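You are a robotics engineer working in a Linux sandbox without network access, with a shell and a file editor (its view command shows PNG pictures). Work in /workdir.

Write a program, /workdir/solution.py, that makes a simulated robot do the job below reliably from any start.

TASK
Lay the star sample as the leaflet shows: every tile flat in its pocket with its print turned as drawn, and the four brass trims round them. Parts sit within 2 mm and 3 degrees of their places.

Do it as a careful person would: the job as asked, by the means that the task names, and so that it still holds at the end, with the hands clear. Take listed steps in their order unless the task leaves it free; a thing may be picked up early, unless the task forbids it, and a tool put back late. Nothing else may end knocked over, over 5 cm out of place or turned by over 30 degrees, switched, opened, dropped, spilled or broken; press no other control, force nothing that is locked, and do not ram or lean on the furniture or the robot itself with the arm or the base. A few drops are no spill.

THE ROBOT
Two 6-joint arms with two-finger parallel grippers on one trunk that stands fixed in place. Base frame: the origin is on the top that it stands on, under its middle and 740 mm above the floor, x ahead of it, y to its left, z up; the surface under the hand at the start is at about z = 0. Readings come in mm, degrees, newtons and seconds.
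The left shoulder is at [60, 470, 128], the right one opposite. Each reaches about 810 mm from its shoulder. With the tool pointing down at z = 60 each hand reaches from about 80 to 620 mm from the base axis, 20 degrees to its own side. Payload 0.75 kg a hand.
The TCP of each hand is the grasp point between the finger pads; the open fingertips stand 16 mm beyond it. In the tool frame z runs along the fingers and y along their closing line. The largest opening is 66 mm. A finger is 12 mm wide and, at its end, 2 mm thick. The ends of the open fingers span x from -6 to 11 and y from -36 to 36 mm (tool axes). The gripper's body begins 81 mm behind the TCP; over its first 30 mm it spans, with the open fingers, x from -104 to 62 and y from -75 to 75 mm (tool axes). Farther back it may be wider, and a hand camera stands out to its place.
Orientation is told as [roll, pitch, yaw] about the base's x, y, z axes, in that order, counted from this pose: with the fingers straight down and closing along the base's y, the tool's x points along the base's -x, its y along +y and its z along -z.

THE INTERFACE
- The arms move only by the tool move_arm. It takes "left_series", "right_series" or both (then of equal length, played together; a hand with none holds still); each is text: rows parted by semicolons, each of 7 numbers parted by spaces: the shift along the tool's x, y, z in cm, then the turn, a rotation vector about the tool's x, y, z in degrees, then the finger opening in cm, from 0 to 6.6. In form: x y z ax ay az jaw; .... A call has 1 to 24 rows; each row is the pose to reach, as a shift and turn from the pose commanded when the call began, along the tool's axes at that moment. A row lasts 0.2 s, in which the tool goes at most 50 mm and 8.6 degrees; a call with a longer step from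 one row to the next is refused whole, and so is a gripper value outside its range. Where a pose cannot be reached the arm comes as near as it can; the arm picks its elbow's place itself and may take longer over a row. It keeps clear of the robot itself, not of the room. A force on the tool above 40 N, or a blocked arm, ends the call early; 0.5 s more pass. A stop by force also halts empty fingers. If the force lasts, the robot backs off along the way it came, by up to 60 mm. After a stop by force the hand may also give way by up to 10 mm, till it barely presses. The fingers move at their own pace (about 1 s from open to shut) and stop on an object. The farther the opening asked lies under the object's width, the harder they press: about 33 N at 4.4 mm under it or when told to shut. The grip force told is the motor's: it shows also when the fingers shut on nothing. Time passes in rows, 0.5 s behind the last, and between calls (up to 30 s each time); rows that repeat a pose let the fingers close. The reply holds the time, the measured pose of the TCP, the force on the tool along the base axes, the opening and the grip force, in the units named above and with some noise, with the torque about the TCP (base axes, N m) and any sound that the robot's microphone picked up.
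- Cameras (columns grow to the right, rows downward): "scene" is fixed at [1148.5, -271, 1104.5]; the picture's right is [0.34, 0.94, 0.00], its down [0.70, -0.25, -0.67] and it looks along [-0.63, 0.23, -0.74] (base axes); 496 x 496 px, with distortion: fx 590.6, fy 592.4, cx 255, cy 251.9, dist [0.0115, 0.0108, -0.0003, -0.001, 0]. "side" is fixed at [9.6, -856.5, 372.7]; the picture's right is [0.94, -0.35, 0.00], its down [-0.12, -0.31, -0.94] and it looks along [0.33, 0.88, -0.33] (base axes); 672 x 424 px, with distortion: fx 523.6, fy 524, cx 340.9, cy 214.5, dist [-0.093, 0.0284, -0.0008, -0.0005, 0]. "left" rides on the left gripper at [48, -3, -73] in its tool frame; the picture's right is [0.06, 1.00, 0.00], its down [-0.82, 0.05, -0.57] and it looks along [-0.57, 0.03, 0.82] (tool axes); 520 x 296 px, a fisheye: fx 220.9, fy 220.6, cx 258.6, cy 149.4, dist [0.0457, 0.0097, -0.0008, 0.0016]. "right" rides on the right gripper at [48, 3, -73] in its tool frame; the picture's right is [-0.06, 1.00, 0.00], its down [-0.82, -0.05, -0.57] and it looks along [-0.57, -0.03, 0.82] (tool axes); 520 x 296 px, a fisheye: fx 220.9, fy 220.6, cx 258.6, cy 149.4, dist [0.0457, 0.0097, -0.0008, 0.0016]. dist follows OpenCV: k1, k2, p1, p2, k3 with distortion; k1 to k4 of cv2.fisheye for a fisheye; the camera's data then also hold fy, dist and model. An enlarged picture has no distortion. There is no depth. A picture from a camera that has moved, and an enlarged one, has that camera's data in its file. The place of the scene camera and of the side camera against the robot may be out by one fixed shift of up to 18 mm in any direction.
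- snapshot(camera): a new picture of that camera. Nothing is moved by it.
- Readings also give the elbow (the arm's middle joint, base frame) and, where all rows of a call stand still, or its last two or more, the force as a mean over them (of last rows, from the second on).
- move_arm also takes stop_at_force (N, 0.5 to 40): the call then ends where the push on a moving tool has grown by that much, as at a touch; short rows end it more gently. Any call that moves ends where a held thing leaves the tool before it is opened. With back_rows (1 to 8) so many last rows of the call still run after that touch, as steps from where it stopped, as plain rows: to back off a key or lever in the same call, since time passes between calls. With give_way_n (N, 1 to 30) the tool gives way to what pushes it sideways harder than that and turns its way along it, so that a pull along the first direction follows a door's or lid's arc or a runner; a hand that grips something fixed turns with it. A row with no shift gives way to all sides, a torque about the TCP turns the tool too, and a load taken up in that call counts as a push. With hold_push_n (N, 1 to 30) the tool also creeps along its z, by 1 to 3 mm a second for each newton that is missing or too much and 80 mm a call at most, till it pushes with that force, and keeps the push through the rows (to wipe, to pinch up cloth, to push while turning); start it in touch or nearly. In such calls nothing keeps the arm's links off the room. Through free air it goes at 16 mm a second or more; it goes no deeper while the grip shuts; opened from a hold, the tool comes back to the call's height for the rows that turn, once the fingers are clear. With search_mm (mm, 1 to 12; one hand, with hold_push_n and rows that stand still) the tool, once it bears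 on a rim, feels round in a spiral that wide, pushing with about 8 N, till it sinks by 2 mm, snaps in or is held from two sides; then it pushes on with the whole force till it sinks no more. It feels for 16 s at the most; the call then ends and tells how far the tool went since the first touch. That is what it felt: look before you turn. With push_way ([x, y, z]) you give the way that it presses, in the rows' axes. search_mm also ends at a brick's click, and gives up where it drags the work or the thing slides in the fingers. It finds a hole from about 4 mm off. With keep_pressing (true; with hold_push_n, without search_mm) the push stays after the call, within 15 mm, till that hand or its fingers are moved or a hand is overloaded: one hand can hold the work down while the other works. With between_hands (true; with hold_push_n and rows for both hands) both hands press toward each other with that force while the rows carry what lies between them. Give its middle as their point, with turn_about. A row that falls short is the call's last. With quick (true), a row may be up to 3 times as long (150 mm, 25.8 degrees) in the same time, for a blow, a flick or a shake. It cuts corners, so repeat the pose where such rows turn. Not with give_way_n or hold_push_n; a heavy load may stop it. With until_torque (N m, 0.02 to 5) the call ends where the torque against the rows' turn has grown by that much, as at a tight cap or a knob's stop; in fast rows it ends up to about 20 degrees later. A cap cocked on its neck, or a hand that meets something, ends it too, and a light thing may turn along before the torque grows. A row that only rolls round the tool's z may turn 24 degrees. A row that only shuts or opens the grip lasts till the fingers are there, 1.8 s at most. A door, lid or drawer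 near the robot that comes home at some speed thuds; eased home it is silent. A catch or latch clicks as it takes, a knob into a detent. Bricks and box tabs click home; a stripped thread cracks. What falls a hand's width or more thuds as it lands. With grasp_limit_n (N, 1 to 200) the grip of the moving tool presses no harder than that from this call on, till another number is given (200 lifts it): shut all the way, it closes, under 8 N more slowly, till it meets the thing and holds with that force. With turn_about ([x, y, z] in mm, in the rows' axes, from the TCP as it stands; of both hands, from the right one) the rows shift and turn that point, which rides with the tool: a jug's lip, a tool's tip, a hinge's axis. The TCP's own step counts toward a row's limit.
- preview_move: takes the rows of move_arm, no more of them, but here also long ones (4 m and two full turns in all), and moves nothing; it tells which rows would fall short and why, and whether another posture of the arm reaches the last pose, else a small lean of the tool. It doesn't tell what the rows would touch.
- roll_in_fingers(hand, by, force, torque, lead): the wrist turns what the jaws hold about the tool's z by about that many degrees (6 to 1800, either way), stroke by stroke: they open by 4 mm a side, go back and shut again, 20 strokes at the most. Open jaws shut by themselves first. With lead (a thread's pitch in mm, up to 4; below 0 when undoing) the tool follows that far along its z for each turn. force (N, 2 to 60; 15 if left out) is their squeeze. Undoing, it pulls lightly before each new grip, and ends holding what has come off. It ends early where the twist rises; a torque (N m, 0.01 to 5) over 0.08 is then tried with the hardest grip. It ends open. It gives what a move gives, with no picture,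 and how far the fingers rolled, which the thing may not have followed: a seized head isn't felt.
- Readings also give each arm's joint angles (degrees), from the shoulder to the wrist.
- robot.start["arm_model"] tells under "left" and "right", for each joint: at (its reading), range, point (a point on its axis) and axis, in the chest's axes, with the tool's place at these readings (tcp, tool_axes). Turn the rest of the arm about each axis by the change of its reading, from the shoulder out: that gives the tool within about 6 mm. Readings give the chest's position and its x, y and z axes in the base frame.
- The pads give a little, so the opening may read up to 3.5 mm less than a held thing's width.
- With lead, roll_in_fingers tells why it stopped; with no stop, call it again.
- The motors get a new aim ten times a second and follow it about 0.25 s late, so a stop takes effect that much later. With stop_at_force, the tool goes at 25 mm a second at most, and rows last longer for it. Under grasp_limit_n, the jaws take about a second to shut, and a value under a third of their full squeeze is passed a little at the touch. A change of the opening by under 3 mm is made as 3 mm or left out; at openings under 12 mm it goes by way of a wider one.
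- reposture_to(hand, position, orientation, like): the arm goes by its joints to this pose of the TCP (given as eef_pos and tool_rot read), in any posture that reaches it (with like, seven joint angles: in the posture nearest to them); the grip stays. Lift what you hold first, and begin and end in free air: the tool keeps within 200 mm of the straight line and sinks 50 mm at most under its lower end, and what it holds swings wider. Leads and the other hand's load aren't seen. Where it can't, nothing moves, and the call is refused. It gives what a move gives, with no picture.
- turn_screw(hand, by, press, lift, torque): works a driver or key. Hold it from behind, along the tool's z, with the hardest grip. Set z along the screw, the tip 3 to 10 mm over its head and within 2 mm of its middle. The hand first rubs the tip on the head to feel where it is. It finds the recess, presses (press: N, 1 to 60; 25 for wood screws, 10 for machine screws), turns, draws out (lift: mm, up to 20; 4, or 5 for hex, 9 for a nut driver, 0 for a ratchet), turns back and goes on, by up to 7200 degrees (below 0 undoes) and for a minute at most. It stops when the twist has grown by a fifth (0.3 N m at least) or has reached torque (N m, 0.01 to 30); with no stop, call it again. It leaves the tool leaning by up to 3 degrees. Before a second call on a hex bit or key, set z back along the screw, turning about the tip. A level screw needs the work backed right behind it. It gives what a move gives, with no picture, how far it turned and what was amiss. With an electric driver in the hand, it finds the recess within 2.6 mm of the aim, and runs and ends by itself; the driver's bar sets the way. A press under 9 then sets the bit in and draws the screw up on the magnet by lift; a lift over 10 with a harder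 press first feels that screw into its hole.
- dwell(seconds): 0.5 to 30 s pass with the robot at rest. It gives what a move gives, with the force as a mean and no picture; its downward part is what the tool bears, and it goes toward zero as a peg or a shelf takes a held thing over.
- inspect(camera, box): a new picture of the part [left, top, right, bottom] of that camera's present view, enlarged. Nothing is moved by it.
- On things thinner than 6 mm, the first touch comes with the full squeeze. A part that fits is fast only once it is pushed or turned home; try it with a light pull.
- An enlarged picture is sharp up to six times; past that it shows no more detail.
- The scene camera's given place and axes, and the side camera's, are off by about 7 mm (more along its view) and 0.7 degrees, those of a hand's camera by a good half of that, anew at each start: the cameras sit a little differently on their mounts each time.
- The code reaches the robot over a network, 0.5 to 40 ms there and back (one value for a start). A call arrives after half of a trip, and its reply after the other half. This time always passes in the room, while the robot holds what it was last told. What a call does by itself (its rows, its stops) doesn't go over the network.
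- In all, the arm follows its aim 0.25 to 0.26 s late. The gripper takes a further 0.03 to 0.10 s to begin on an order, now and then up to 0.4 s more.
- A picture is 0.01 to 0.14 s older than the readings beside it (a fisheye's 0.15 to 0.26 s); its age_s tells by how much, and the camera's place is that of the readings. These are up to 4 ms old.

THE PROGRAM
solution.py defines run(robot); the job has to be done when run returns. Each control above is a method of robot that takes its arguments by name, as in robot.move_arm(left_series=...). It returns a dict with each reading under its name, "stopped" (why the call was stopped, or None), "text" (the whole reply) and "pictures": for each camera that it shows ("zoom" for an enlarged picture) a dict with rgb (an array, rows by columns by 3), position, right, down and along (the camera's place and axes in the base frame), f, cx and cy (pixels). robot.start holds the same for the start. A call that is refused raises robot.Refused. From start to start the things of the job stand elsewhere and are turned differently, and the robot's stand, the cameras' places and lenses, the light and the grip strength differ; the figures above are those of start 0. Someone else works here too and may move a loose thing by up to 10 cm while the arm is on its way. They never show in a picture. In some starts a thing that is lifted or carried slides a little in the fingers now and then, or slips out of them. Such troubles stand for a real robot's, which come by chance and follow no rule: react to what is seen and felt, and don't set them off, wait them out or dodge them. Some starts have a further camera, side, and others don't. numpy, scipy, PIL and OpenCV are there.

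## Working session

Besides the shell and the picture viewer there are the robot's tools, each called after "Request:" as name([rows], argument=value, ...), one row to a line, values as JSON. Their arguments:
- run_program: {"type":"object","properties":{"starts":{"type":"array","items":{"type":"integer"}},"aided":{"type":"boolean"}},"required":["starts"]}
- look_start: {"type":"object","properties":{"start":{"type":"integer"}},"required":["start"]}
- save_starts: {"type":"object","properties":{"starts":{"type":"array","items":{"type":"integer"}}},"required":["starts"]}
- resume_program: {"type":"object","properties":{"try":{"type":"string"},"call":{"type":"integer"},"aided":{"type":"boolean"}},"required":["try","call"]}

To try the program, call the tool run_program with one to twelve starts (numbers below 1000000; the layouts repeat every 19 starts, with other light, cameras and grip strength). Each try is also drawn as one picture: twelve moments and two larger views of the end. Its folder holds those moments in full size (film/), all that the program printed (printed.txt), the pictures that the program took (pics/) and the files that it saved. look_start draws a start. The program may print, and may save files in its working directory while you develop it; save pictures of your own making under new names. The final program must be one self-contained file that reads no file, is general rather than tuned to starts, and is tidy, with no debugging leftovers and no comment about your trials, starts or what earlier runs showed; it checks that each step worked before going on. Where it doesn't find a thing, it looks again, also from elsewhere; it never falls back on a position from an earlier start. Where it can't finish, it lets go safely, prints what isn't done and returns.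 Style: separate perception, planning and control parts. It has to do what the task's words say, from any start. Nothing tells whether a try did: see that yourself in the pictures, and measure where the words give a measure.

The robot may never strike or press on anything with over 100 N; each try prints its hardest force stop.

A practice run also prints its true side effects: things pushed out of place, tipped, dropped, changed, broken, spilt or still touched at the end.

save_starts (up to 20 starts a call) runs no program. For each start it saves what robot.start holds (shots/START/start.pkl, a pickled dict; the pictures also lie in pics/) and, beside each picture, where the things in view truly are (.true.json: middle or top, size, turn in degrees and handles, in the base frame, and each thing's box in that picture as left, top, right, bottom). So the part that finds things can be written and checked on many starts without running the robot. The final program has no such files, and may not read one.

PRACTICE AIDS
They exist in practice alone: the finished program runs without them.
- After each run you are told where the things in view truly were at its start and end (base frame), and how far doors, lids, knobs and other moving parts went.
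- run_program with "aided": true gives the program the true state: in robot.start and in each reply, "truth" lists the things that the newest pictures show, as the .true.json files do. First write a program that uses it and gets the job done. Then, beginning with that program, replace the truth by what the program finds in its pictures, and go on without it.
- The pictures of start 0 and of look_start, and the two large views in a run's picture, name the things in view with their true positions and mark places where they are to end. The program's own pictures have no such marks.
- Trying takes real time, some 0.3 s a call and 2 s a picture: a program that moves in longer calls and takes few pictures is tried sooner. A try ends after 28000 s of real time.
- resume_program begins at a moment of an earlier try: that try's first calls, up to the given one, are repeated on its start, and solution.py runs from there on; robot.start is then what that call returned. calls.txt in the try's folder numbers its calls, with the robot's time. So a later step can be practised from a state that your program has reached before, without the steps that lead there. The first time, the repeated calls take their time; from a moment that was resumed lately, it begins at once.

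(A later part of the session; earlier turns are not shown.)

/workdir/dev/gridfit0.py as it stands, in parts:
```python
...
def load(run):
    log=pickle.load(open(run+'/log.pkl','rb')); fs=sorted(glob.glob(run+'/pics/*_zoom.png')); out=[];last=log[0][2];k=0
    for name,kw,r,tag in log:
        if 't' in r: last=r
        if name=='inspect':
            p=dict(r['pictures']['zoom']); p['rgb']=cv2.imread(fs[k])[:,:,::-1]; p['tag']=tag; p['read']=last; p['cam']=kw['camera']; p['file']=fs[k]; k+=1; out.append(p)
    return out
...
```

Request:
run_program(starts=[1,4,8,9,13,14,16,17])

```text
start 1: the program ran to its end; ended at 83 s after 53 calls; force stops 0; side effects: none; picture: runs/009_start1/film.png
truly, at the start (base frame, mm): tile setting grid middle [317.0, 12.0, 10.0], turned -84.0 degrees; point tile middle [235.0, 223.0, 18.0], turned -180.0 degrees; point tile middle [307.0, 223.0, 18.0], turned 1.0 degrees; point tile middle [379.0, 223.0, 18.0], turned 177.0 degrees; corner tile middle [451.0, 224.0, 18.0], turned 2.0 degrees; point tile middle [234.0, 301.0, 18.0], turned -90.0 degrees; centre tile middle [306.0, 301.0, 18.0], turned 93.0 degrees; centre tile middle [378.0, 301.0, 18.0], turned -176.0 degrees; centre tile middle [450.0, 302.0, 18.0], turned 88.0 degrees; point tile middle [232.0, -192.0, 18.0], turned 0.0 degrees; point tile middle [304.0, -192.0, 18.0], turned 89.0 degrees; corner tile middle [376.0, -192.0, 18.0], turned 178.0 degrees; corner tile middle [448.0, -192.0, 18.0], turned 92.0 degrees; centre tile middle [232.0, -270.0, 18.0], turned 177.0 degrees; point tile middle [304.0, -270.0, 18.0], turned 180.0 degrees; corner tile middle [376.0, -270.0, 18.0], turned 87.0 degrees
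truly, at the end (base frame, mm): tile setting grid middle [317.0, 12.0, 10.0], turned -84.0 degrees; point tile middle [235.0, 223.0, 18.0], turned -180.0 degrees; point tile middle [307.0, 223.0, 18.0], turned 1.0 degrees; point tile middle [379.0, 223.0, 18.0], turned 177.0 degrees; corner tile middle [451.0, 224.0, 18.0], turned 2.0 degrees; point tile middle [234.0, 301.0, 18.0], turned -90.0 degrees; centre tile middle [306.0, 301.0, 18.0], turned 93.0 degrees; centre tile middle [378.0, 301.0, 18.0], turned -176.0 degrees; centre tile middle [450.0, 302.0, 18.0], turned 88.0 degrees; point tile middle [232.0, -192.0, 18.0], turned 0.0 degrees; point tile middle [304.0, -192.0, 18.0], turned 89.0 degrees; corner tile middle [376.0, -192.0, 18.0], turned 178.0 degrees; corner tile middle [448.0, -192.0, 18.0], turned 92.0 degrees; centre tile middle [232.0, -270.0, 18.0], turned 177.0 degrees; point tile middle [304.0, -270.0, 18.0], turned 180.0 degrees; corner tile middle [376.0, -270.0, 18.0], turned 87.0 degrees

start 4: the program ran to its end; ended at 82 s after 53 calls; force stops 0; side effects: none; picture: runs/009_start4/film.png
truly, at the start (base frame, mm): tile setting grid middle [335.0, -40.0, 10.0], turned -90.0 degrees; point tile middle [230.0, 146.0, 18.0], turned 51.0 degrees; point tile middle [304.0, 162.0, 18.0], turned 1.0 degrees; point tile middle [376.0, 162.0, 18.0], turned 177.0 degrees; corner tile middle [448.0, 162.0, 18.0], turned 2.0 degrees; point tile middle [232.0, 240.0, 18.0], turned -90.0 degrees; centre tile middle [304.0, 240.0, 18.0], turned 93.0 degrees; centre tile middle [376.0, 240.0, 18.0], turned -176.0 degrees; centre tile middle [448.0, 240.0, 18.0], turned 88.0 degrees; point tile middle [232.0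, -242.0, 18.0], turned 0.0 degrees; point tile middle [304.0, -242.0, 18.0], turned 89.0 degrees; corner tile middle [376.0, -242.0, 18.0], turned 178.0 degrees; corner tile middle [448.0, -242.0, 18.0], turned 92.0 degrees; centre tile middle [232.0, -320.0, 18.0], turned 177.0 degrees; point tile middle [304.0, -320.0, 18.0], turned 180.0 degrees; corner tile middle [376.0, -320.0, 18.0], turned 87.0 degrees
truly, at the end (base frame, mm): tile setting grid middle [335.0, -40.0, 10.0], turned -90.0 degrees; point tile middle [230.0, 146.0, 18.0], turned 51.0 degrees; point tile middle [304.0, 162.0, 18.0], turned 1.0 degrees; point tile middle [376.0, 162.0, 18.0], turned 177.0 degrees; corner tile middle [448.0, 162.0, 18.0], turned 2.0 degrees; point tile middle [232.0, 240.0, 18.0], turned -90.0 degrees; centre tile middle [304.0, 240.0, 18.0], turned 93.0 degrees; centre tile middle [376.0, 240.0, 18.0], turned -176.0 degrees; centre tile middle [448.0, 240.0, 18.0], turned 88.0 degrees; point tile middle [232.0, -242.0, 18.0], turned 0.0 degrees; point tile middle [304.0, -242.0, 18.0], turned 89.0 degrees; corner tile middle [376.0, -242.0, 18.0], turned 178.0 degrees; corner tile middle [448.0, -242.0, 18.0], turned 92.0 degrees; centre tile middle [232.0, -320.0, 18.0], turned 177.0 degrees; point tile middle [304.0, -320.0, 18.0], turned 180.0 degrees; corner tile middle [376.0, -320.0, 18.0], turned 87.0 degrees

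start 8: the program ran to its end; ended at 81 s after 53 calls; force stops 0; side effects: none; picture: runs/009_start8/film.png
truly, at the start (base frame, mm): tile setting grid middle [311.0, 5.0, 10.0], turned -89.0 degrees; point tile middle [226.0, 200.0, 18.0], turned -58.0 degrees; point tile middle [304.0, 212.0, 18.0], turned 1.0 degrees; point tile middle [376.0, 212.0, 18.0], turned 177.0 degrees; corner tile middle [448.0, 212.0, 18.0], turned 2.0 degrees; point tile middle [232.0, 290.0, 18.0], turned -90.0 degrees; centre tile middle [304.0, 290.0, 18.0], turned 93.0 degrees; centre tile middle [376.0, 290.0, 18.0], turned -176.0 degrees; centre tile middle [448.0, 290.0, 18.0], turned 88.0 degrees; point tile middle [232.0, -192.0, 18.0], turned 0.0 degrees; point tile middle [304.0, -192.0, 18.0], turned 89.0 degrees; corner tile middle [376.0, -192.0, 18.0], turned 178.0 degrees; corner tile middle [448.0, -192.0, 18.0], turned 92.0 degrees; centre tile middle [218.0, -268.0, 18.0], turned 171.0 degrees; point tile middle [304.0, -270.0, 18.0], turned 180.0 degrees; corner tile middle [376.0, -270.0, 18.0], turned 87.0 degrees
truly, at the end (base frame, mm): tile setting grid middle [311.0, 5.0, 10.0], turned -89.0 degrees; point tile middle [226.0, 200.0, 18.0], turned -58.0 degrees; point tile middle [304.0, 212.0, 18.0], turned 1.0 degrees; point tile middle [376.0, 212.0, 18.0], turned 177.0 degrees; corner tile middle [448.0, 212.0, 18.0], turned 2.0 degrees; point tile middle [232.0, 290.0, 18.0], turned -90.0 degrees; centre tile middle [304.0, 290.0, 18.0], turned 93.0 degrees; centre tile middle [376.0, 290.0, 18.0], turned -176.0 degrees; centre tile middle [448.0, 290.0, 18.0], turned 88.0 degrees; point tile middle [232.0, -192.0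, 18.0], turned 0.0 degrees; point tile middle [304.0, -192.0, 18.0], turned 89.0 degrees; corner tile middle [376.0, -192.0, 18.0], turned 178.0 degrees; corner tile middle [448.0, -192.0, 18.0], turned 92.0 degrees; centre tile middle [218.0, -268.0, 18.0], turned 171.0 degrees; point tile middle [304.0, -270.0, 18.0], turned 180.0 degrees; corner tile middle [376.0, -270.0, 18.0], turned 87.0 degrees

start 9: the program ran to its end; ended at 83 s after 53 calls; force stops 0; side effects: none; picture: runs/009_start9/film.png
truly, at the start (base frame, mm): tile setting grid middle [326.0, 56.0, 10.0], turned -173.0 degrees; point tile middle [235.0, 266.0, 18.0], turned 179.0 degrees; point tile middle [307.0, 265.0, 18.0], turned 0.0 degrees; point tile middle [379.0, 263.0, 18.0], turned 176.0 degrees; corner tile middle [451.0, 262.0, 18.0], turned 1.0 degrees; point tile middle [237.0, 344.0, 18.0], turned -91.0 degrees; centre tile middle [309.0, 343.0, 18.0], turned 91.0 degrees; centre tile middle [381.0, 341.0, 18.0], turned -177.0 degrees; centre tile middle [453.0, 340.0, 18.0], turned 87.0 degrees; point tile middle [232.0, -142.0, 18.0], turned 0.0 degrees; point tile middle [304.0, -142.0, 18.0], turned 89.0 degrees; corner tile middle [376.0, -142.0, 18.0], turned 178.0 degrees; corner tile middle [448.0, -142.0, 18.0], turned 92.0 degrees; centre tile middle [232.0, -220.0, 18.0], turned 177.0 degrees; point tile middle [304.0, -220.0, 18.0], turned 180.0 degrees; corner tile middle [376.0, -220.0, 18.0], turned 87.0 degrees
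truly, at the end (base frame, mm): tile setting grid middle [326.0, 56.0, 10.0], turned -173.0 degrees; point tile middle [235.0, 266.0, 18.0], turned 179.0 degrees; point tile middle [307.0, 265.0, 18.0], turned 0.0 degrees; point tile middle [379.0, 263.0, 18.0], turned 176.0 degrees; corner tile middle [451.0, 262.0, 18.0], turned 1.0 degrees; point tile middle [237.0, 344.0, 18.0], turned -91.0 degrees; centre tile middle [309.0, 343.0, 18.0], turned 91.0 degrees; centre tile middle [381.0, 341.0, 18.0], turned -177.0 degrees; centre tile middle [453.0, 340.0, 18.0], turned 87.0 degrees; point tile middle [232.0, -142.0, 18.0], turned 0.0 degrees; point tile middle [304.0, -142.0, 18.0], turned 89.0 degrees; corner tile middle [376.0, -142.0, 18.0], turned 178.0 degrees; corner tile middle [448.0, -142.0, 18.0], turned 92.0 degrees; centre tile middle [232.0, -220.0, 18.0], turned 177.0 degrees; point tile middle [304.0, -220.0, 18.0], turned 180.0 degrees; corner tile middle [376.0, -220.0, 18.0], turned 87.0 degrees

start 13: the program ran to its end; ended at 84 s after 53 calls; force stops 0; side effects: none; picture: runs/009_start13/film.png
truly, at the start (base frame, mm): tile setting grid middle [254.0, 59.0, 10.0], turned 173.0 degrees; point tile middle [232.0, 262.0, 18.0], turned -180.0 degrees; point tile middle [304.0, 262.0, 18.0], turned 1.0 degrees; point tile middle [376.0, 262.0, 18.0], turned 177.0 degrees; corner tile middle [448.0, 262.0, 18.0], turned 2.0 degrees; point tile middle [232.0, 340.0, 18.0], turned -90.0 degrees; centre tile middle [304.0, 340.0, 18.0], turned 93.0 degrees; centre tile middle [376.0, 340.0, 18.0], turned -176.0 degrees; centre tile middle [448.0, 340.0, 18.0], turned 88.0 degrees; point tile middle [232.0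, -142.0, 18.0], turned 0.0 degrees; point tile middle [304.0, -142.0, 18.0], turned 89.0 degrees; corner tile middle [376.0, -142.0, 18.0], turned 178.0 degrees; corner tile middle [448.0, -142.0, 18.0], turned 92.0 degrees; centre tile middle [232.0, -220.0, 18.0], turned 177.0 degrees; point tile middle [304.0, -220.0, 18.0], turned 180.0 degrees; corner tile middle [376.0, -220.0, 18.0], turned 87.0 degrees
truly, at the end (base frame, mm): tile setting grid middle [254.0, 59.0, 10.0], turned 173.0 degrees; point tile middle [232.0, 262.0, 18.0], turned -180.0 degrees; point tile middle [304.0, 262.0, 18.0], turned 1.0 degrees; point tile middle [376.0, 262.0, 18.0], turned 177.0 degrees; corner tile middle [448.0, 262.0, 18.0], turned 2.0 degrees; point tile middle [232.0, 340.0, 18.0], turned -90.0 degrees; centre tile middle [304.0, 340.0, 18.0], turned 93.0 degrees; centre tile middle [376.0, 340.0, 18.0], turned -176.0 degrees; centre tile middle [448.0, 340.0, 18.0], turned 88.0 degrees; point tile middle [232.0, -142.0, 18.0], turned 0.0 degrees; point tile middle [304.0, -142.0, 18.0], turned 89.0 degrees; corner tile middle [376.0, -142.0, 18.0], turned 178.0 degrees; corner tile middle [448.0, -142.0, 18.0], turned 92.0 degrees; centre tile middle [232.0, -220.0, 18.0], turned 177.0 degrees; point tile middle [304.0, -220.0, 18.0], turned 180.0 degrees; corner tile middle [376.0, -220.0, 18.0], turned 87.0 degrees

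start 14: the program ran to its end; ended at 83 s after 53 calls; force stops 0; side effects: none; picture: runs/009_start14/film.png
truly, at the start (base frame, mm): tile setting grid middle [319.0, 1.0, 10.0], turned -92.0 degrees; point tile middle [232.0, 212.0, 18.0], turned -180.0 degrees; point tile middle [301.0, 196.0, 18.0], turned -103.0 degrees; point tile middle [376.0, 212.0, 18.0], turned 177.0 degrees; corner tile middle [450.0, 193.0, 18.0], turned -52.0 degrees; point tile middle [232.0, 290.0, 18.0], turned -90.0 degrees; centre tile middle [314.0, 305.0, 18.0], turned -2.0 degrees; centre tile middle [379.0, 300.0, 18.0], turned -94.0 degrees; centre tile middle [448.0, 290.0, 18.0], turned 88.0 degrees; point tile middle [232.0, -192.0, 18.0], turned 0.0 degrees; point tile middle [304.0, -192.0, 18.0], turned 89.0 degrees; corner tile middle [376.0, -192.0, 18.0], turned 178.0 degrees; corner tile middle [448.0, -192.0, 18.0], turned 92.0 degrees; centre tile middle [232.0, -270.0, 18.0], turned 177.0 degrees; point tile middle [304.0, -270.0, 18.0], turned 180.0 degrees; corner tile middle [376.0, -270.0, 18.0], turned 87.0 degrees
truly, at the end (base frame, mm): tile setting grid middle [319.0, 1.0, 10.0], turned -92.0 degrees; point tile middle [232.0, 212.0, 18.0], turned -180.0 degrees; point tile middle [301.0, 196.0, 18.0], turned -103.0 degrees; point tile middle [376.0, 212.0, 18.0], turned 177.0 degrees; corner tile middle [450.0, 193.0, 18.0], turned -52.0 degrees; point tile middle [232.0, 290.0, 18.0], turned -90.0 degrees; centre tile middle [314.0, 305.0, 18.0], turned -2.0 degrees; centre tile middle [379.0, 300.0, 18.0], turned -94.0 degrees; centre tile middle [448.0, 290.0, 18.0], turned 88.0 degrees; point tile middle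 [232.0, -192.0, 18.0], turned 0.0 degrees; point tile middle [304.0, -192.0, 18.0], turned 89.0 degrees; corner tile middle [376.0, -192.0, 18.0], turned 178.0 degrees; corner tile middle [448.0, -192.0, 18.0], turned 92.0 degrees; centre tile middle [232.0, -270.0, 18.0], turned 177.0 degrees; point tile middle [304.0, -270.0, 18.0], turned 180.0 degrees; corner tile middle [376.0, -270.0, 18.0], turned 87.0 degrees

start 16: the program ran to its end; ended at 83 s after 53 calls; force stops 0; side effects: none; picture: runs/009_start16/film.png
truly, at the start (base frame, mm): tile setting grid middle [339.0, -33.0, 10.0], turned -90.0 degrees; point tile middle [232.0, 162.0, 18.0], turned -180.0 degrees; point tile middle [304.0, 162.0, 18.0], turned 1.0 degrees; point tile middle [376.0, 162.0, 18.0], turned 177.0 degrees; corner tile middle [448.0, 162.0, 18.0], turned 2.0 degrees; point tile middle [232.0, 240.0, 18.0], turned -90.0 degrees; centre tile middle [304.0, 240.0, 18.0], turned 93.0 degrees; centre tile middle [376.0, 240.0, 18.0], turned -176.0 degrees; centre tile middle [448.0, 240.0, 18.0], turned 88.0 degrees; point tile middle [232.0, -242.0, 18.0], turned 0.0 degrees; point tile middle [304.0, -242.0, 18.0], turned 89.0 degrees; corner tile middle [376.0, -242.0, 18.0], turned 178.0 degrees; corner tile middle [448.0, -242.0, 18.0], turned 92.0 degrees; centre tile middle [232.0, -320.0, 18.0], turned 177.0 degrees; point tile middle [304.0, -320.0, 18.0], turned 180.0 degrees; corner tile middle [376.0, -320.0, 18.0], turned 87.0 degrees
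truly, at the end (base frame, mm): tile setting grid middle [339.0, -33.0, 10.0], turned -90.0 degrees; point tile middle [232.0, 162.0, 18.0], turned -180.0 degrees; point tile middle [304.0, 162.0, 18.0], turned 1.0 degrees; point tile middle [376.0, 162.0, 18.0], turned 177.0 degrees; corner tile middle [448.0, 162.0, 18.0], turned 2.0 degrees; point tile middle [232.0, 240.0, 18.0], turned -90.0 degrees; centre tile middle [304.0, 240.0, 18.0], turned 93.0 degrees; centre tile middle [376.0, 240.0, 18.0], turned -176.0 degrees; centre tile middle [448.0, 240.0, 18.0], turned 88.0 degrees; point tile middle [232.0, -242.0, 18.0], turned 0.0 degrees; point tile middle [304.0, -242.0, 18.0], turned 89.0 degrees; corner tile middle [376.0, -242.0, 18.0], turned 178.0 degrees; corner tile middle [448.0, -242.0, 18.0], turned 92.0 degrees; centre tile middle [232.0, -320.0, 18.0], turned 177.0 degrees; point tile middle [304.0, -320.0, 18.0], turned 180.0 degrees; corner tile middle [376.0, -320.0, 18.0], turned 87.0 degrees

start 17: the program ran to its end; ended at 84 s after 53 calls; force stops 0; side effects: none; picture: runs/009_start17/film.png
truly, at the start (base frame, mm): tile setting grid middle [269.0, -42.0, 10.0], turned -179.0 degrees; point tile middle [232.0, 162.0, 18.0], turned -180.0 degrees; point tile middle [304.0, 162.0, 18.0], turned 1.0 degrees; point tile middle [376.0, 162.0, 18.0], turned 177.0 degrees; corner tile middle [448.0, 162.0, 18.0], turned 2.0 degrees; point tile middle [232.0, 240.0, 18.0], turned -90.0 degrees; centre tile middle [304.0, 240.0, 18.0], turned 93.0 degrees; centre tile middle [376.0, 240.0, 18.0], turned -176.0 degrees; centre tile middle [448.0, 240.0, 18.0], turned 88.0 degrees; point tile middle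 [232.0, -242.0, 18.0], turned 0.0 degrees; point tile middle [304.0, -242.0, 18.0], turned 89.0 degrees; corner tile middle [376.0, -242.0, 18.0], turned 178.0 degrees; corner tile middle [448.0, -242.0, 18.0], turned 92.0 degrees; centre tile middle [232.0, -320.0, 18.0], turned 177.0 degrees; point tile middle [304.0, -320.0, 18.0], turned 180.0 degrees; corner tile middle [376.0, -320.0, 18.0], turned 87.0 degrees
truly, at the end (base frame, mm): tile setting grid middle [269.0, -42.0, 10.0], turned -179.0 degrees; point tile middle [232.0, 162.0, 18.0], turned -180.0 degrees; point tile middle [304.0, 162.0, 18.0], turned 1.0 degrees; point tile middle [376.0, 162.0, 18.0], turned 177.0 degrees; corner tile middle [448.0, 162.0, 18.0], turned 2.0 degrees; point tile middle [232.0, 240.0, 18.0], turned -90.0 degrees; centre tile middle [304.0, 240.0, 18.0], turned 93.0 degrees; centre tile middle [376.0, 240.0, 18.0], turned -176.0 degrees; centre tile middle [448.0, 240.0, 18.0], turned 88.0 degrees; point tile middle [232.0, -242.0, 18.0], turned 0.0 degrees; point tile middle [304.0, -242.0, 18.0], turned 89.0 degrees; corner tile middle [376.0, -242.0, 18.0], turned 178.0 degrees; corner tile middle [448.0, -242.0, 18.0], turned 92.0 degrees; centre tile middle [232.0, -320.0, 18.0], turned 177.0 degrees; point tile middle [304.0, -320.0, 18.0], turned 180.0 degrees; corner tile middle [376.0, -320.0, 18.0], turned 87.0 degrees
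```

```bash
cd /workdir; ls runs; cat > dev/mont.py <<'EOF'
import sys, cv2, numpy as np
def mont(ims, cols, out, size=None):
    if size: ims=[cv2.resize(i,(size,int(size*i.shape[0]/i.shape[1])),interpolation=cv2.INTER_AREA) for i in ims]
    h=max(i.shape[0] for i in ims); w=max(i.shape[1] for i in ims)
    ims=[cv2.copyMakeBorder(i,0,h-i.shape[0],0,w-i.shape[1],0) for i in ims]
    while len(ims)%cols: ims.append(ims[0]*0)
    cv2.imwrite('/workdir/view/'+out+'.png',np.vstack([np.hstack(ims[r:r+cols]) for r in range(0,len(ims),cols)]))
EOF
cd dev; python3 -c "
from gridfit0 import *; from mont import mont
ims=[]
for r in sorted(glob.glob('../runs/*'))[-8:]:
    ims+=[p['rgb'][:,:,::-1] for p in load(r) if p['tag']=='over']
mont(ims,4,'a',440)
"
```

```text
002_start1
003_start0
004_start0
005_start0
006_start0
007_start0
008_start0
009_start1
009_start13
009_start14
009_start16
009_start17
009_start4
009_start8
009_start9
```

View /workdir/view/a.png

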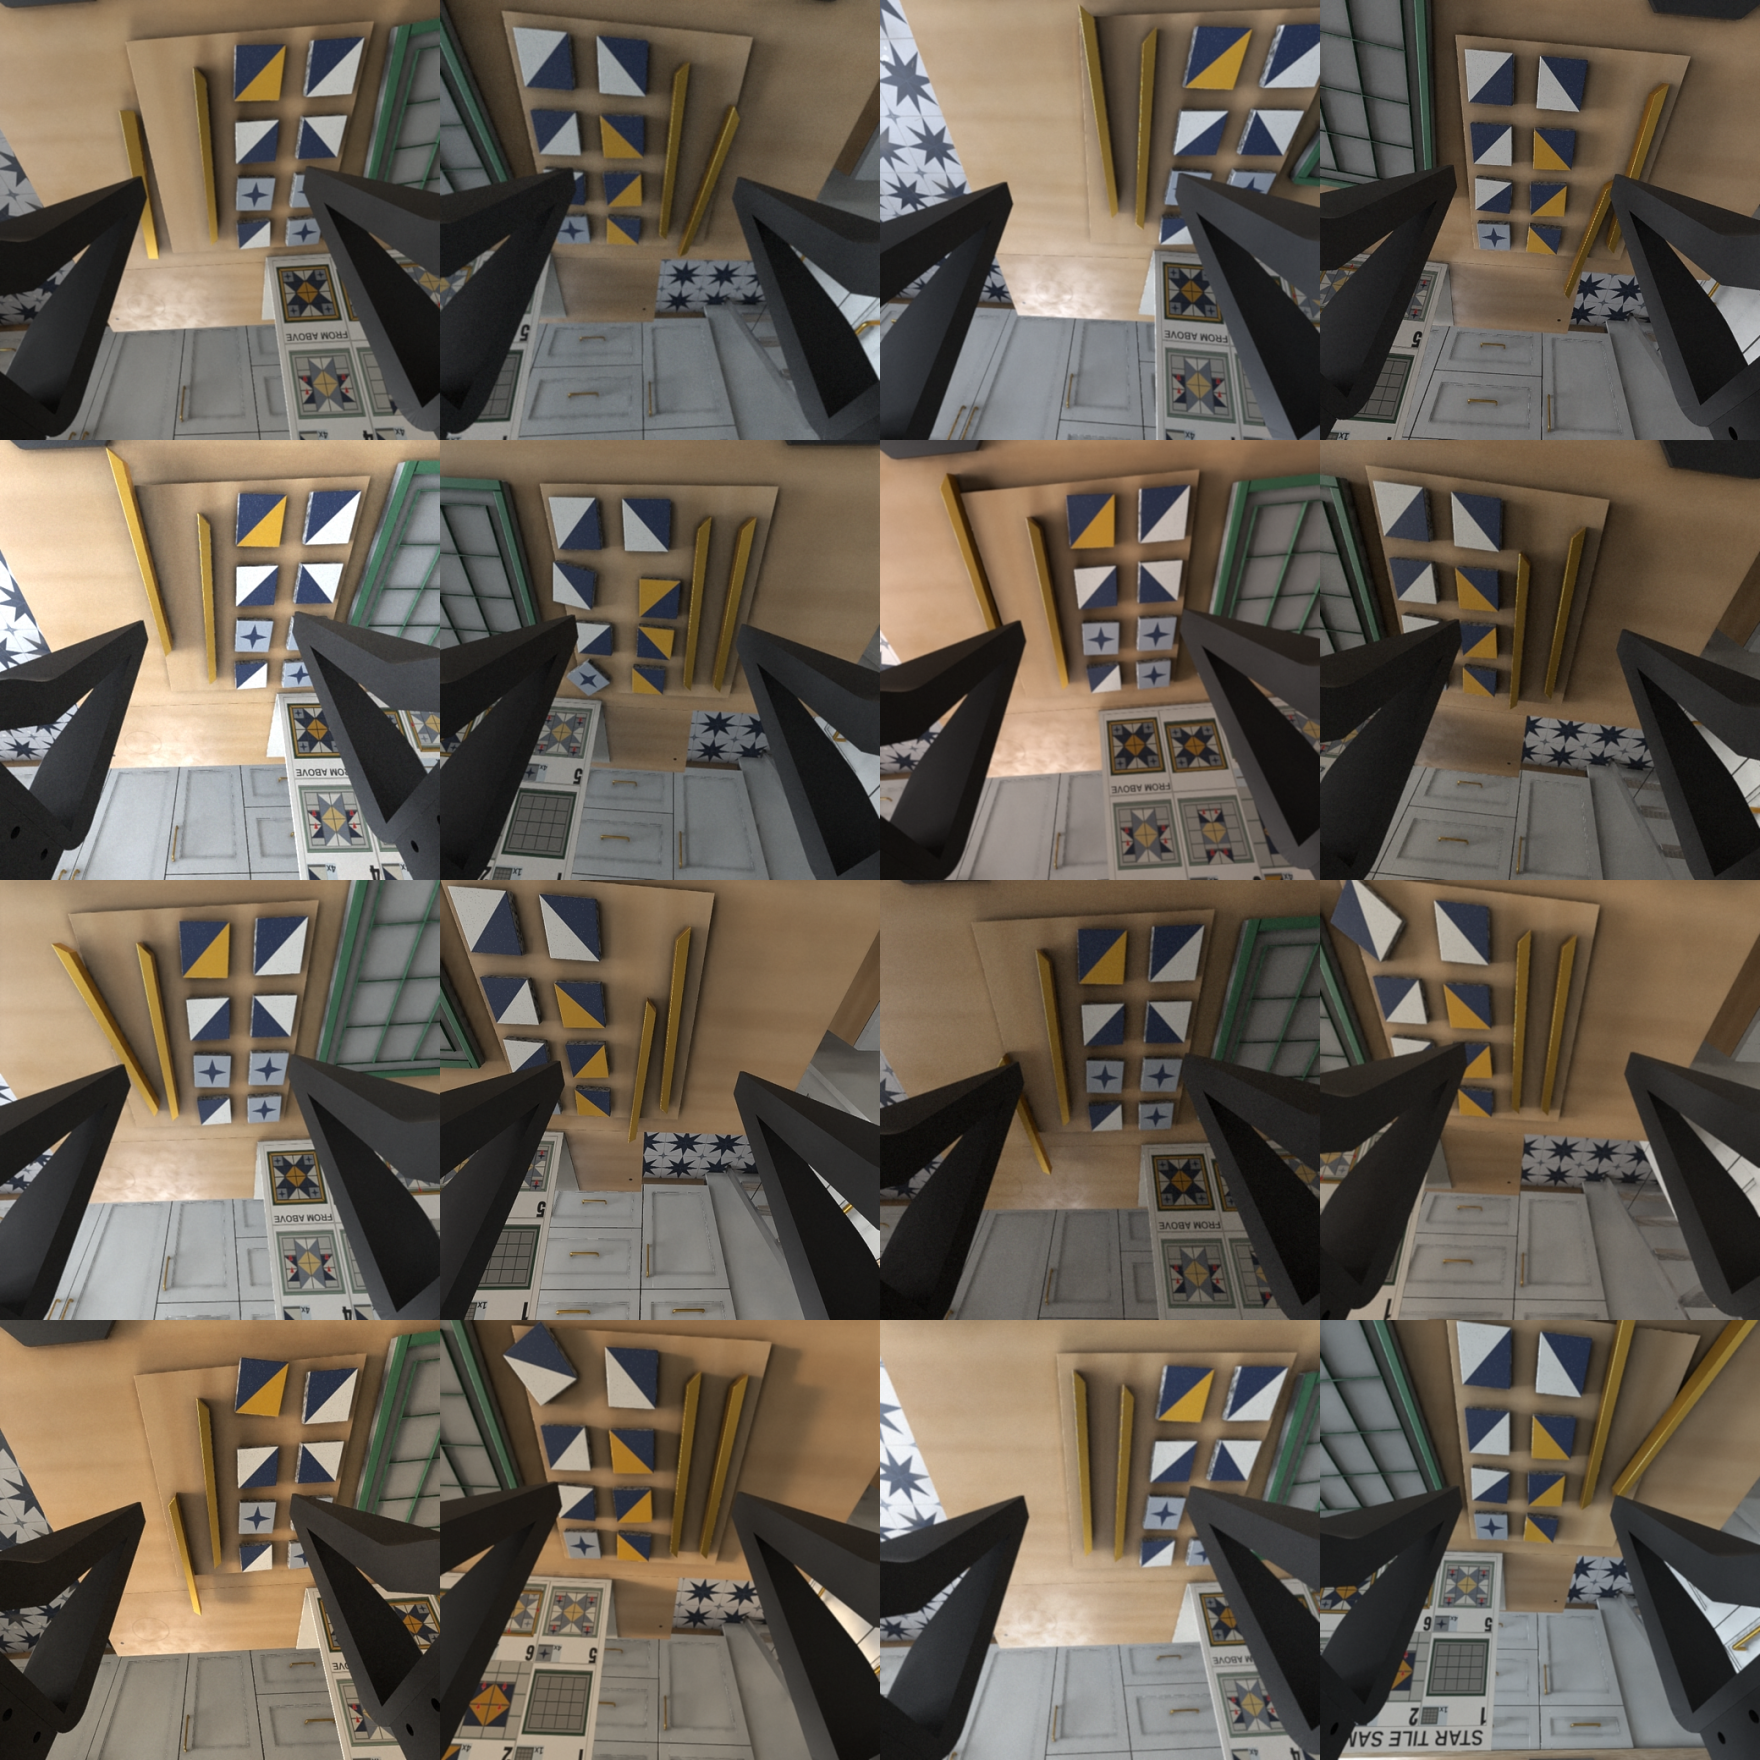

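```bash
cd /workdir && ls dev runs shots/0 shots/0/pics && cat dev/base.py dev/kin.py
```

```text
dev:
an1.py
an2.py
an3.py
base.py
e1.py
e2.py
e3.py
e4.py
e5.py
e6.py
gridfit0.py
kin.py
lib0.py
mont.py

runs:
002_start1
003_start0
004_start0
005_start0
006_start0
007_start0
008_start0
009_start1
009_start13
009_start14
009_start16
009_start17
009_start4
009_start8
009_start9

shots/0:
pics
start.pkl

shots/0/pics:
000_left.json
000_left.png
000_left.true.json
000_right.json
000_right.png
000_right.true.json
000_scene.json
000_scene.png
000_scene.true.json
000_side.json
000_side.png
000_side.true.json
import numpy as np, cv2, json, pickle, time
from scipy.spatial.transform import Rotation as Rot
R0 = np.diag([-1.0, 1.0, -1.0])
def rpy(r): return Rot.from_euler('xyz', r, degrees=True).as_matrix() @ R0
def to_rpy(R): return Rot.from_matrix(R @ R0).as_euler('xyz', degrees=True)
class Rec:
    def __init__(s, robot):
        s.robot = robot; s.log = [('start', {}, s.strip(robot.start), None)]; s.start = robot.start; s.Refused = robot.Refused; s.tag = None
    def strip(s, r):
        d = dict(r); d['pictures'] = {c: {k: v for k, v in p.items() if k != 'rgb'} for c, p in r.get('pictures', {}).items()}
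        return d
    def __getattr__(s, name):
        def f(**kw):
            r = getattr(s.robot, name)(**kw)
            s.log.append((name, kw, s.strip(r), s.tag)); return r
        return f
    def save(s): pickle.dump(s.log, open('log.pkl', 'wb'))
class Arm:
    def __init__(s, robot, side):
        s.robot, s.side = robot, side; s.read(robot.start); s.cp, s.cR = s.p.copy(), s.R.copy(); s.jaw = 66.
    def read(s, r):
        s.r = r; s.p = np.array(r[s.side + '_eef_pos']); s.R = rpy(r[s.side + '_tool_rot']); s.F = np.array(r[s.side + '_contact_force']); s.w = r[s.side + '_grip_width']
    def rows(s, poses, **kw):
        txt = []
        for p, R in poses:
            d = s.cR.T @ (p - s.cp) / 10; a = np.degrees(Rot.from_matrix(s.cR.T @ R).as_rotvec())
            txt.append(' '.join('%.4f' % v for v in (*d, *a, s.jaw / 10)))
        r = s.robot.move_arm(**{s.side + '_series': '; '.join(txt)}, **kw)
        s.cp, s.cR = np.array(poses[-1][0], float), poses[-1][1]; s.read(r); return r
    def go(s, p, R=None, step=30., hold=1, **kw):
        p = np.array(p, float); R = s.cR if R is None else R
        w = Rot.from_matrix(s.cR.T @ R).as_rotvec()
        n = int(max(1, np.ceil(np.linalg.norm(p - s.cp) / step), np.ceil(np.degrees(np.linalg.norm(w)) / 8)))
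        P = [(s.cp + (p - s.cp) * k / n, s.cR @ Rot.from_rotvec(w * k / n).as_matrix()) for k in range(1, n + 1)]
        P += [P[-1]] * hold
        for i in range(0, len(P), 24): r = s.rows(P[i:i + 24], **kw)
        return r
    def show(s, tag=''):
        print(tag, s.side, 't', s.r['t'], 'cmd', s.cp.round(1), to_rpy(s.cR).round(1), 'err', (s.p - s.cp).round(1), (to_rpy(s.R) - to_rpy(s.cR)).round(1), 'F', s.F, 'q', s.r[s.side + '_joint angles'], s.w, s.r['stopped'] or '')
class Kin:
    USED = [0, 1, 3, 4, 5, 6]
    def __init__(s, start, side):
        m = start['arm_model'][side]; u = s.USED
        s.at = np.array(m['at'])[u]; s.lim = np.array(m['range'])[u]
        s.axis = np.array(m['axis'])[u]; s.axis /= np.linalg.norm(s.axis, axis=1)[:, None]
        chest = np.array(start['chest position']).round()
        s.point = np.array(m['point'])[u] + chest; s.tcp = np.array(m['tcp']) + chest
        s.R = Rot.from_matrix(np.array(m['tool_axes']).T).as_matrix()
    def fk(s, q, jac=False):
        R, t = np.eye(3), np.zeros(3); ax, pt = [], []
        Rs = Rot.from_rotvec(s.axis * np.radians(q - s.at)[:, None]).as_matrix()
        for a, p, Rj in zip(s.axis, s.point, Rs):
            ax.append(R @ a); pt.append(R @ p + t)
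            t = t + R @ (p - Rj @ p); R = R @ Rj
        P = R @ s.tcp + t
        if not jac: return P, R @ s.R
        ax = np.array(ax)
        return P, R @ s.R, np.vstack([np.cross(ax, P - np.array(pt)).T * np.pi / 180, ax.T])
    def ik(s, p, R, q):
        q = np.array(q, float)
        for _ in range(40):
            P, Rq, J = s.fk(q, True)
            e = np.r_[p - P, np.degrees(Rot.from_matrix(R @ Rq.T).as_rotvec())]
            if np.abs(e).max() < 1e-3: break
            d = np.linalg.solve(J.T @ J + 1e-4 * np.eye(6), J.T @ e)
            q += d * min(1, 15 / np.abs(d).max())
        return q
```

```bash
cd /workdir && cat dev/gridfit0.py dev/mont.py dev/e6.py
```

```text
from lib0 import *
from scipy.optimize import least_squares
import glob
np.set_printoptions(precision=2,suppress=True,linewidth=200)
def load(run):
    log=pickle.load(open(run+'/log.pkl','rb')); fs=sorted(glob.glob(run+'/pics/*_zoom.png')); out=[];last=log[0][2];k=0
    for name,kw,r,tag in log:
        if 't' in r: last=r
        if name=='inspect':
            p=dict(r['pictures']['zoom']); p['rgb']=cv2.imread(fs[k])[:,:,::-1]; p['tag']=tag; p['read']=last; p['cam']=kw['camera']; p['file']=fs[k]; k+=1; out.append(p)
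    return out
def camR(p): return Rot.from_matrix(np.array([p['right'],p['down'],p['along']]).T).as_matrix()
def proj(p,R,t,X):
    c=(X-t)@R; return c[...,:2]/c[...,2:]*p['f']+[p['cx'],p['cy']]
def prisms(d):
    P,h,wt,wb,z0,a=d; out=[]
    for ax in (0,1):
        s=np.concatenate([(k-1.5)*P+np.linspace(-17,17,7) for k in range(4)])
        profs=[([(c-wb/2,z0),(c-wt/2,z0+h),(c+wt/2,z0+h),(c+wb/2,z0)],s) for c in (np.arange(5)-2)*P]
        profs+=[([(g*a,z0),(g*a,20),(g*130,20),(g*130,z0)],np.linspace(-108,108,28)) for g in (-1,1)]
        for pr,ss in profs:
            X=np.zeros((len(ss),4,3)); X[:,:,ax]=ss[:,None]; X[:,:,1-ax]=[u for u,v in pr]; X[:,:,2]=[v for u,v in pr]
            out.append((X,np.tile(np.eye(3)[ax],(len(ss),1))))
    return np.concatenate([o[0] for o in out]),np.concatenate([o[1] for o in out])
def sil(p,R,t,d):
    X,D=prisms(d); u=proj(p,R,t,X); v=proj(p,R,t,X+D[:,None])-u; v/=np.linalg.norm(v,axis=-1,keepdims=True); n=np.stack([-v[...,1],v[...,0]],-1)
    o=(u*n.mean(1,keepdims=True)).sum(-1); i=np.arange(len(X)); lo,hi=o.argmin(1),o.argmax(1)
    idx=(np.r_[i,i],np.r_[lo,hi]); front=((X-t)@R)[...,2][idx]>20
    return idx,u[idx],n[idx]*np.r_[np.ones(len(i)),-np.ones(len(i))][:,None],front
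def green(p):
    im=cv2.GaussianBlur(p['rgb'].astype(np.float32),(0,0),0.8)
    return np.clip((im[...,1]-(im[...,0]+im[...,2])/2)/(im.mean(-1)+15),0,1)
def search(g,u,n,rng):
    s=np.arange(-rng-1,rng+1.01,0.5); tang=np.stack([-n[:,1],n[:,0]],-1); v=0
    for k in (-2,-1,0,1,2):
        q=(u[:,None]+s[None,:,None]*n[:,None]+k*tang[:,None]).astype(np.float32); v=v+cv2.remap(g,q[...,0],q[...,1],cv2.INTER_LINEAR,borderMode=cv2.BORDER_REPLICATE)/5
    dv=v[:,2:]-v[:,:-2]; s=s[1:-1]; k=np.clip(dv.argmax(1),1,len(s)-2); i=np.arange(len(u))
    a,b,c=dv[i,k-1],dv[i,k],dv[i,k+1]; off=s[k]+0.25*np.clip((a-c)/np.minimum(a-2*b+c,-1e-6),-2,2)
    ok=(b>0.035)&(u>4).all(1)&(u<np.array(g.shape[::-1])-5).all(1)
    return u+off[:,None]*n,ok
def upd(R,t,x): return Rot.from_rotvec(x[3:6]/100).as_matrix()@R,t+x[:3]
def fit(p,R,t,d,rngs=(25,25,15,8,4,3,2)):
    g=green(p)
    for rng in rngs:
        idx,u,n,fr=sil(p,R,t,d); m,ok=search(g,u,n,rng); ok&=fr; X=prisms(d)[0][idx][ok]
        f=lambda x:((proj(p,*upd(R,t,x),X)-m[ok])*n[ok]).sum(1)
        s=least_squares(f,np.zeros(6),loss='cauchy',f_scale=rng/5); R,t=upd(R,t,s.x)
    return R,t,(idx[0][ok],idx[1][ok]),m[ok],n[ok],s.fun
if __name__=='__main__':
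    G=np.array([318,17,0.]); d=np.array([53,6,0.8,2.6,12,121.])
    ps=[p for r in ('004','005') for p in load(f'../runs/{r}_start0') if p['tag']=='grid']
    poses=[(camR(p),p['position']-G) for p in ps]
    for it in range(3):
        F=[fit(p,R,t,d) for p,(R,t) in zip(ps,poses)]
        good=[i for i,f in enumerate(F) if np.median(abs(f[5]))<(0.8 if it==0 else 0.4)]
        def res(x):
            dd=np.r_[x[:6]]; X=prisms(dd)[0]
            return np.concatenate([((proj(ps[i],*upd(F[i][0],F[i][1],x[6+6*k:12+6*k]),X[F[i][2]])-F[i][3])*F[i][4]).sum(1) for k,i in enumerate(good)])
        s=least_squares(res,np.r_[d,np.zeros(6*len(good))],loss='cauchy',f_scale=.4); d=s.x[:6]; print(d,len(good),np.median(abs(s.fun)))
    for p,f in zip(ps,F):
        R,t=f[:2]; Rr=camR(p); Rt=rpy(p['read']['left_tool_rot']); tcp=np.array(p['read']['left_eef_pos']); dR=R@Rr.T
        print(tcp,p['read']['left_tool_rot'],'dpos',t+G+dR@(tcp-p['position'])-tcp,'drot',np.degrees(Rot.from_matrix(dR).as_rotvec()),len(f[5]),'%.2f'%np.median(abs(f[5])))
import sys, cv2, numpy as np
def mont(ims, cols, out, size=None):
    if size: ims=[cv2.resize(i,(size,int(size*i.shape[0]/i.shape[1])),interpolation=cv2.INTER_AREA) for i in ims]
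    h=max(i.shape[0] for i in ims); w=max(i.shape[1] for i in ims)
    ims=[cv2.copyMakeBorder(i,0,h-i.shape[0],0,w-i.shape[1],0) for i in ims]
    while len(ims)%cols: ims.append(ims[0]*0)
    cv2.imwrite('/workdir/view/'+out+'.png',np.vstack([np.hstack(ims[r:r+cols]) for r in range(0,len(ims),cols)]))
def run(robot):
    rb = Rec(robot)
    A = {'left': Arm(rb, 'left'), 'right': Arm(rb, 'right')}
    def pic(a, tag, box=[112, 0, 408, 296]):
        rb.tag = tag; rb.inspect(camera=a.side, box=box); rb.tag = None
    try:
        for s, g in (('right', -1), ('left', 1)):
            a = A[s]; a.go([a.cp[0], a.cp[1], 250], rpy([0, 0, 0])); a.go([260, g * 320, 250], hold=2); pic(a, 'over'); pic(a, 'over2', [150, 0, 370, 220])
        for s, g in (('right', -1), ('left', 1)):
            a = A[s]
            a.go([240, g * 40, 220], hold=2); pic(a, 'gridhi')
            a.go([300, g * 40, 75], hold=2); pic(a, 'grid'); pic(a, 'tips', [165, 30, 355, 220])
            a.jaw = 20; a.go(a.cp); pic(a, 'tips', [165, 30, 355, 220]); a.jaw = 66
            a.go([300, g * 60, 75], rpy([0, 0, -g * 90]), hold=2); pic(a, 'grid')
            a.go([300, g * 60, 75], rpy([0, 0, -g * 179]), hold=2); pic(a, 'grid')
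            a.go([300, g * 60, 75], rpy([0, 0, 0]), hold=0)
            a.go([260, -g * 60, 75], rpy([0, 0, g * 90]) @ Rot.from_euler('y', 20, degrees=True).as_matrix(), hold=2); pic(a, 'grid')
            a.go([300, g * 230, 85], rpy([0, 0, 0]), hold=2); pic(a, 'tile')
            a.go([340, g * 380, 130], rpy([0, 0, g * 90]), hold=2); pic(a, 'trim', [60, 0, 460, 296])
            a.go([340, g * 380, 130], rpy([0, 0, 0]), hold=0)
            a.go([340, g * 380, 130], rpy([0, 0, -g * 90]), hold=2); pic(a, 'trim', [60, 0, 460, 296])
            a.go([260, g * 400, 250], rpy([0, 0, 0]))
        rb.tag = 'scene'; rb.snapshot(camera='scene')
    finally:
        rb.save()
```

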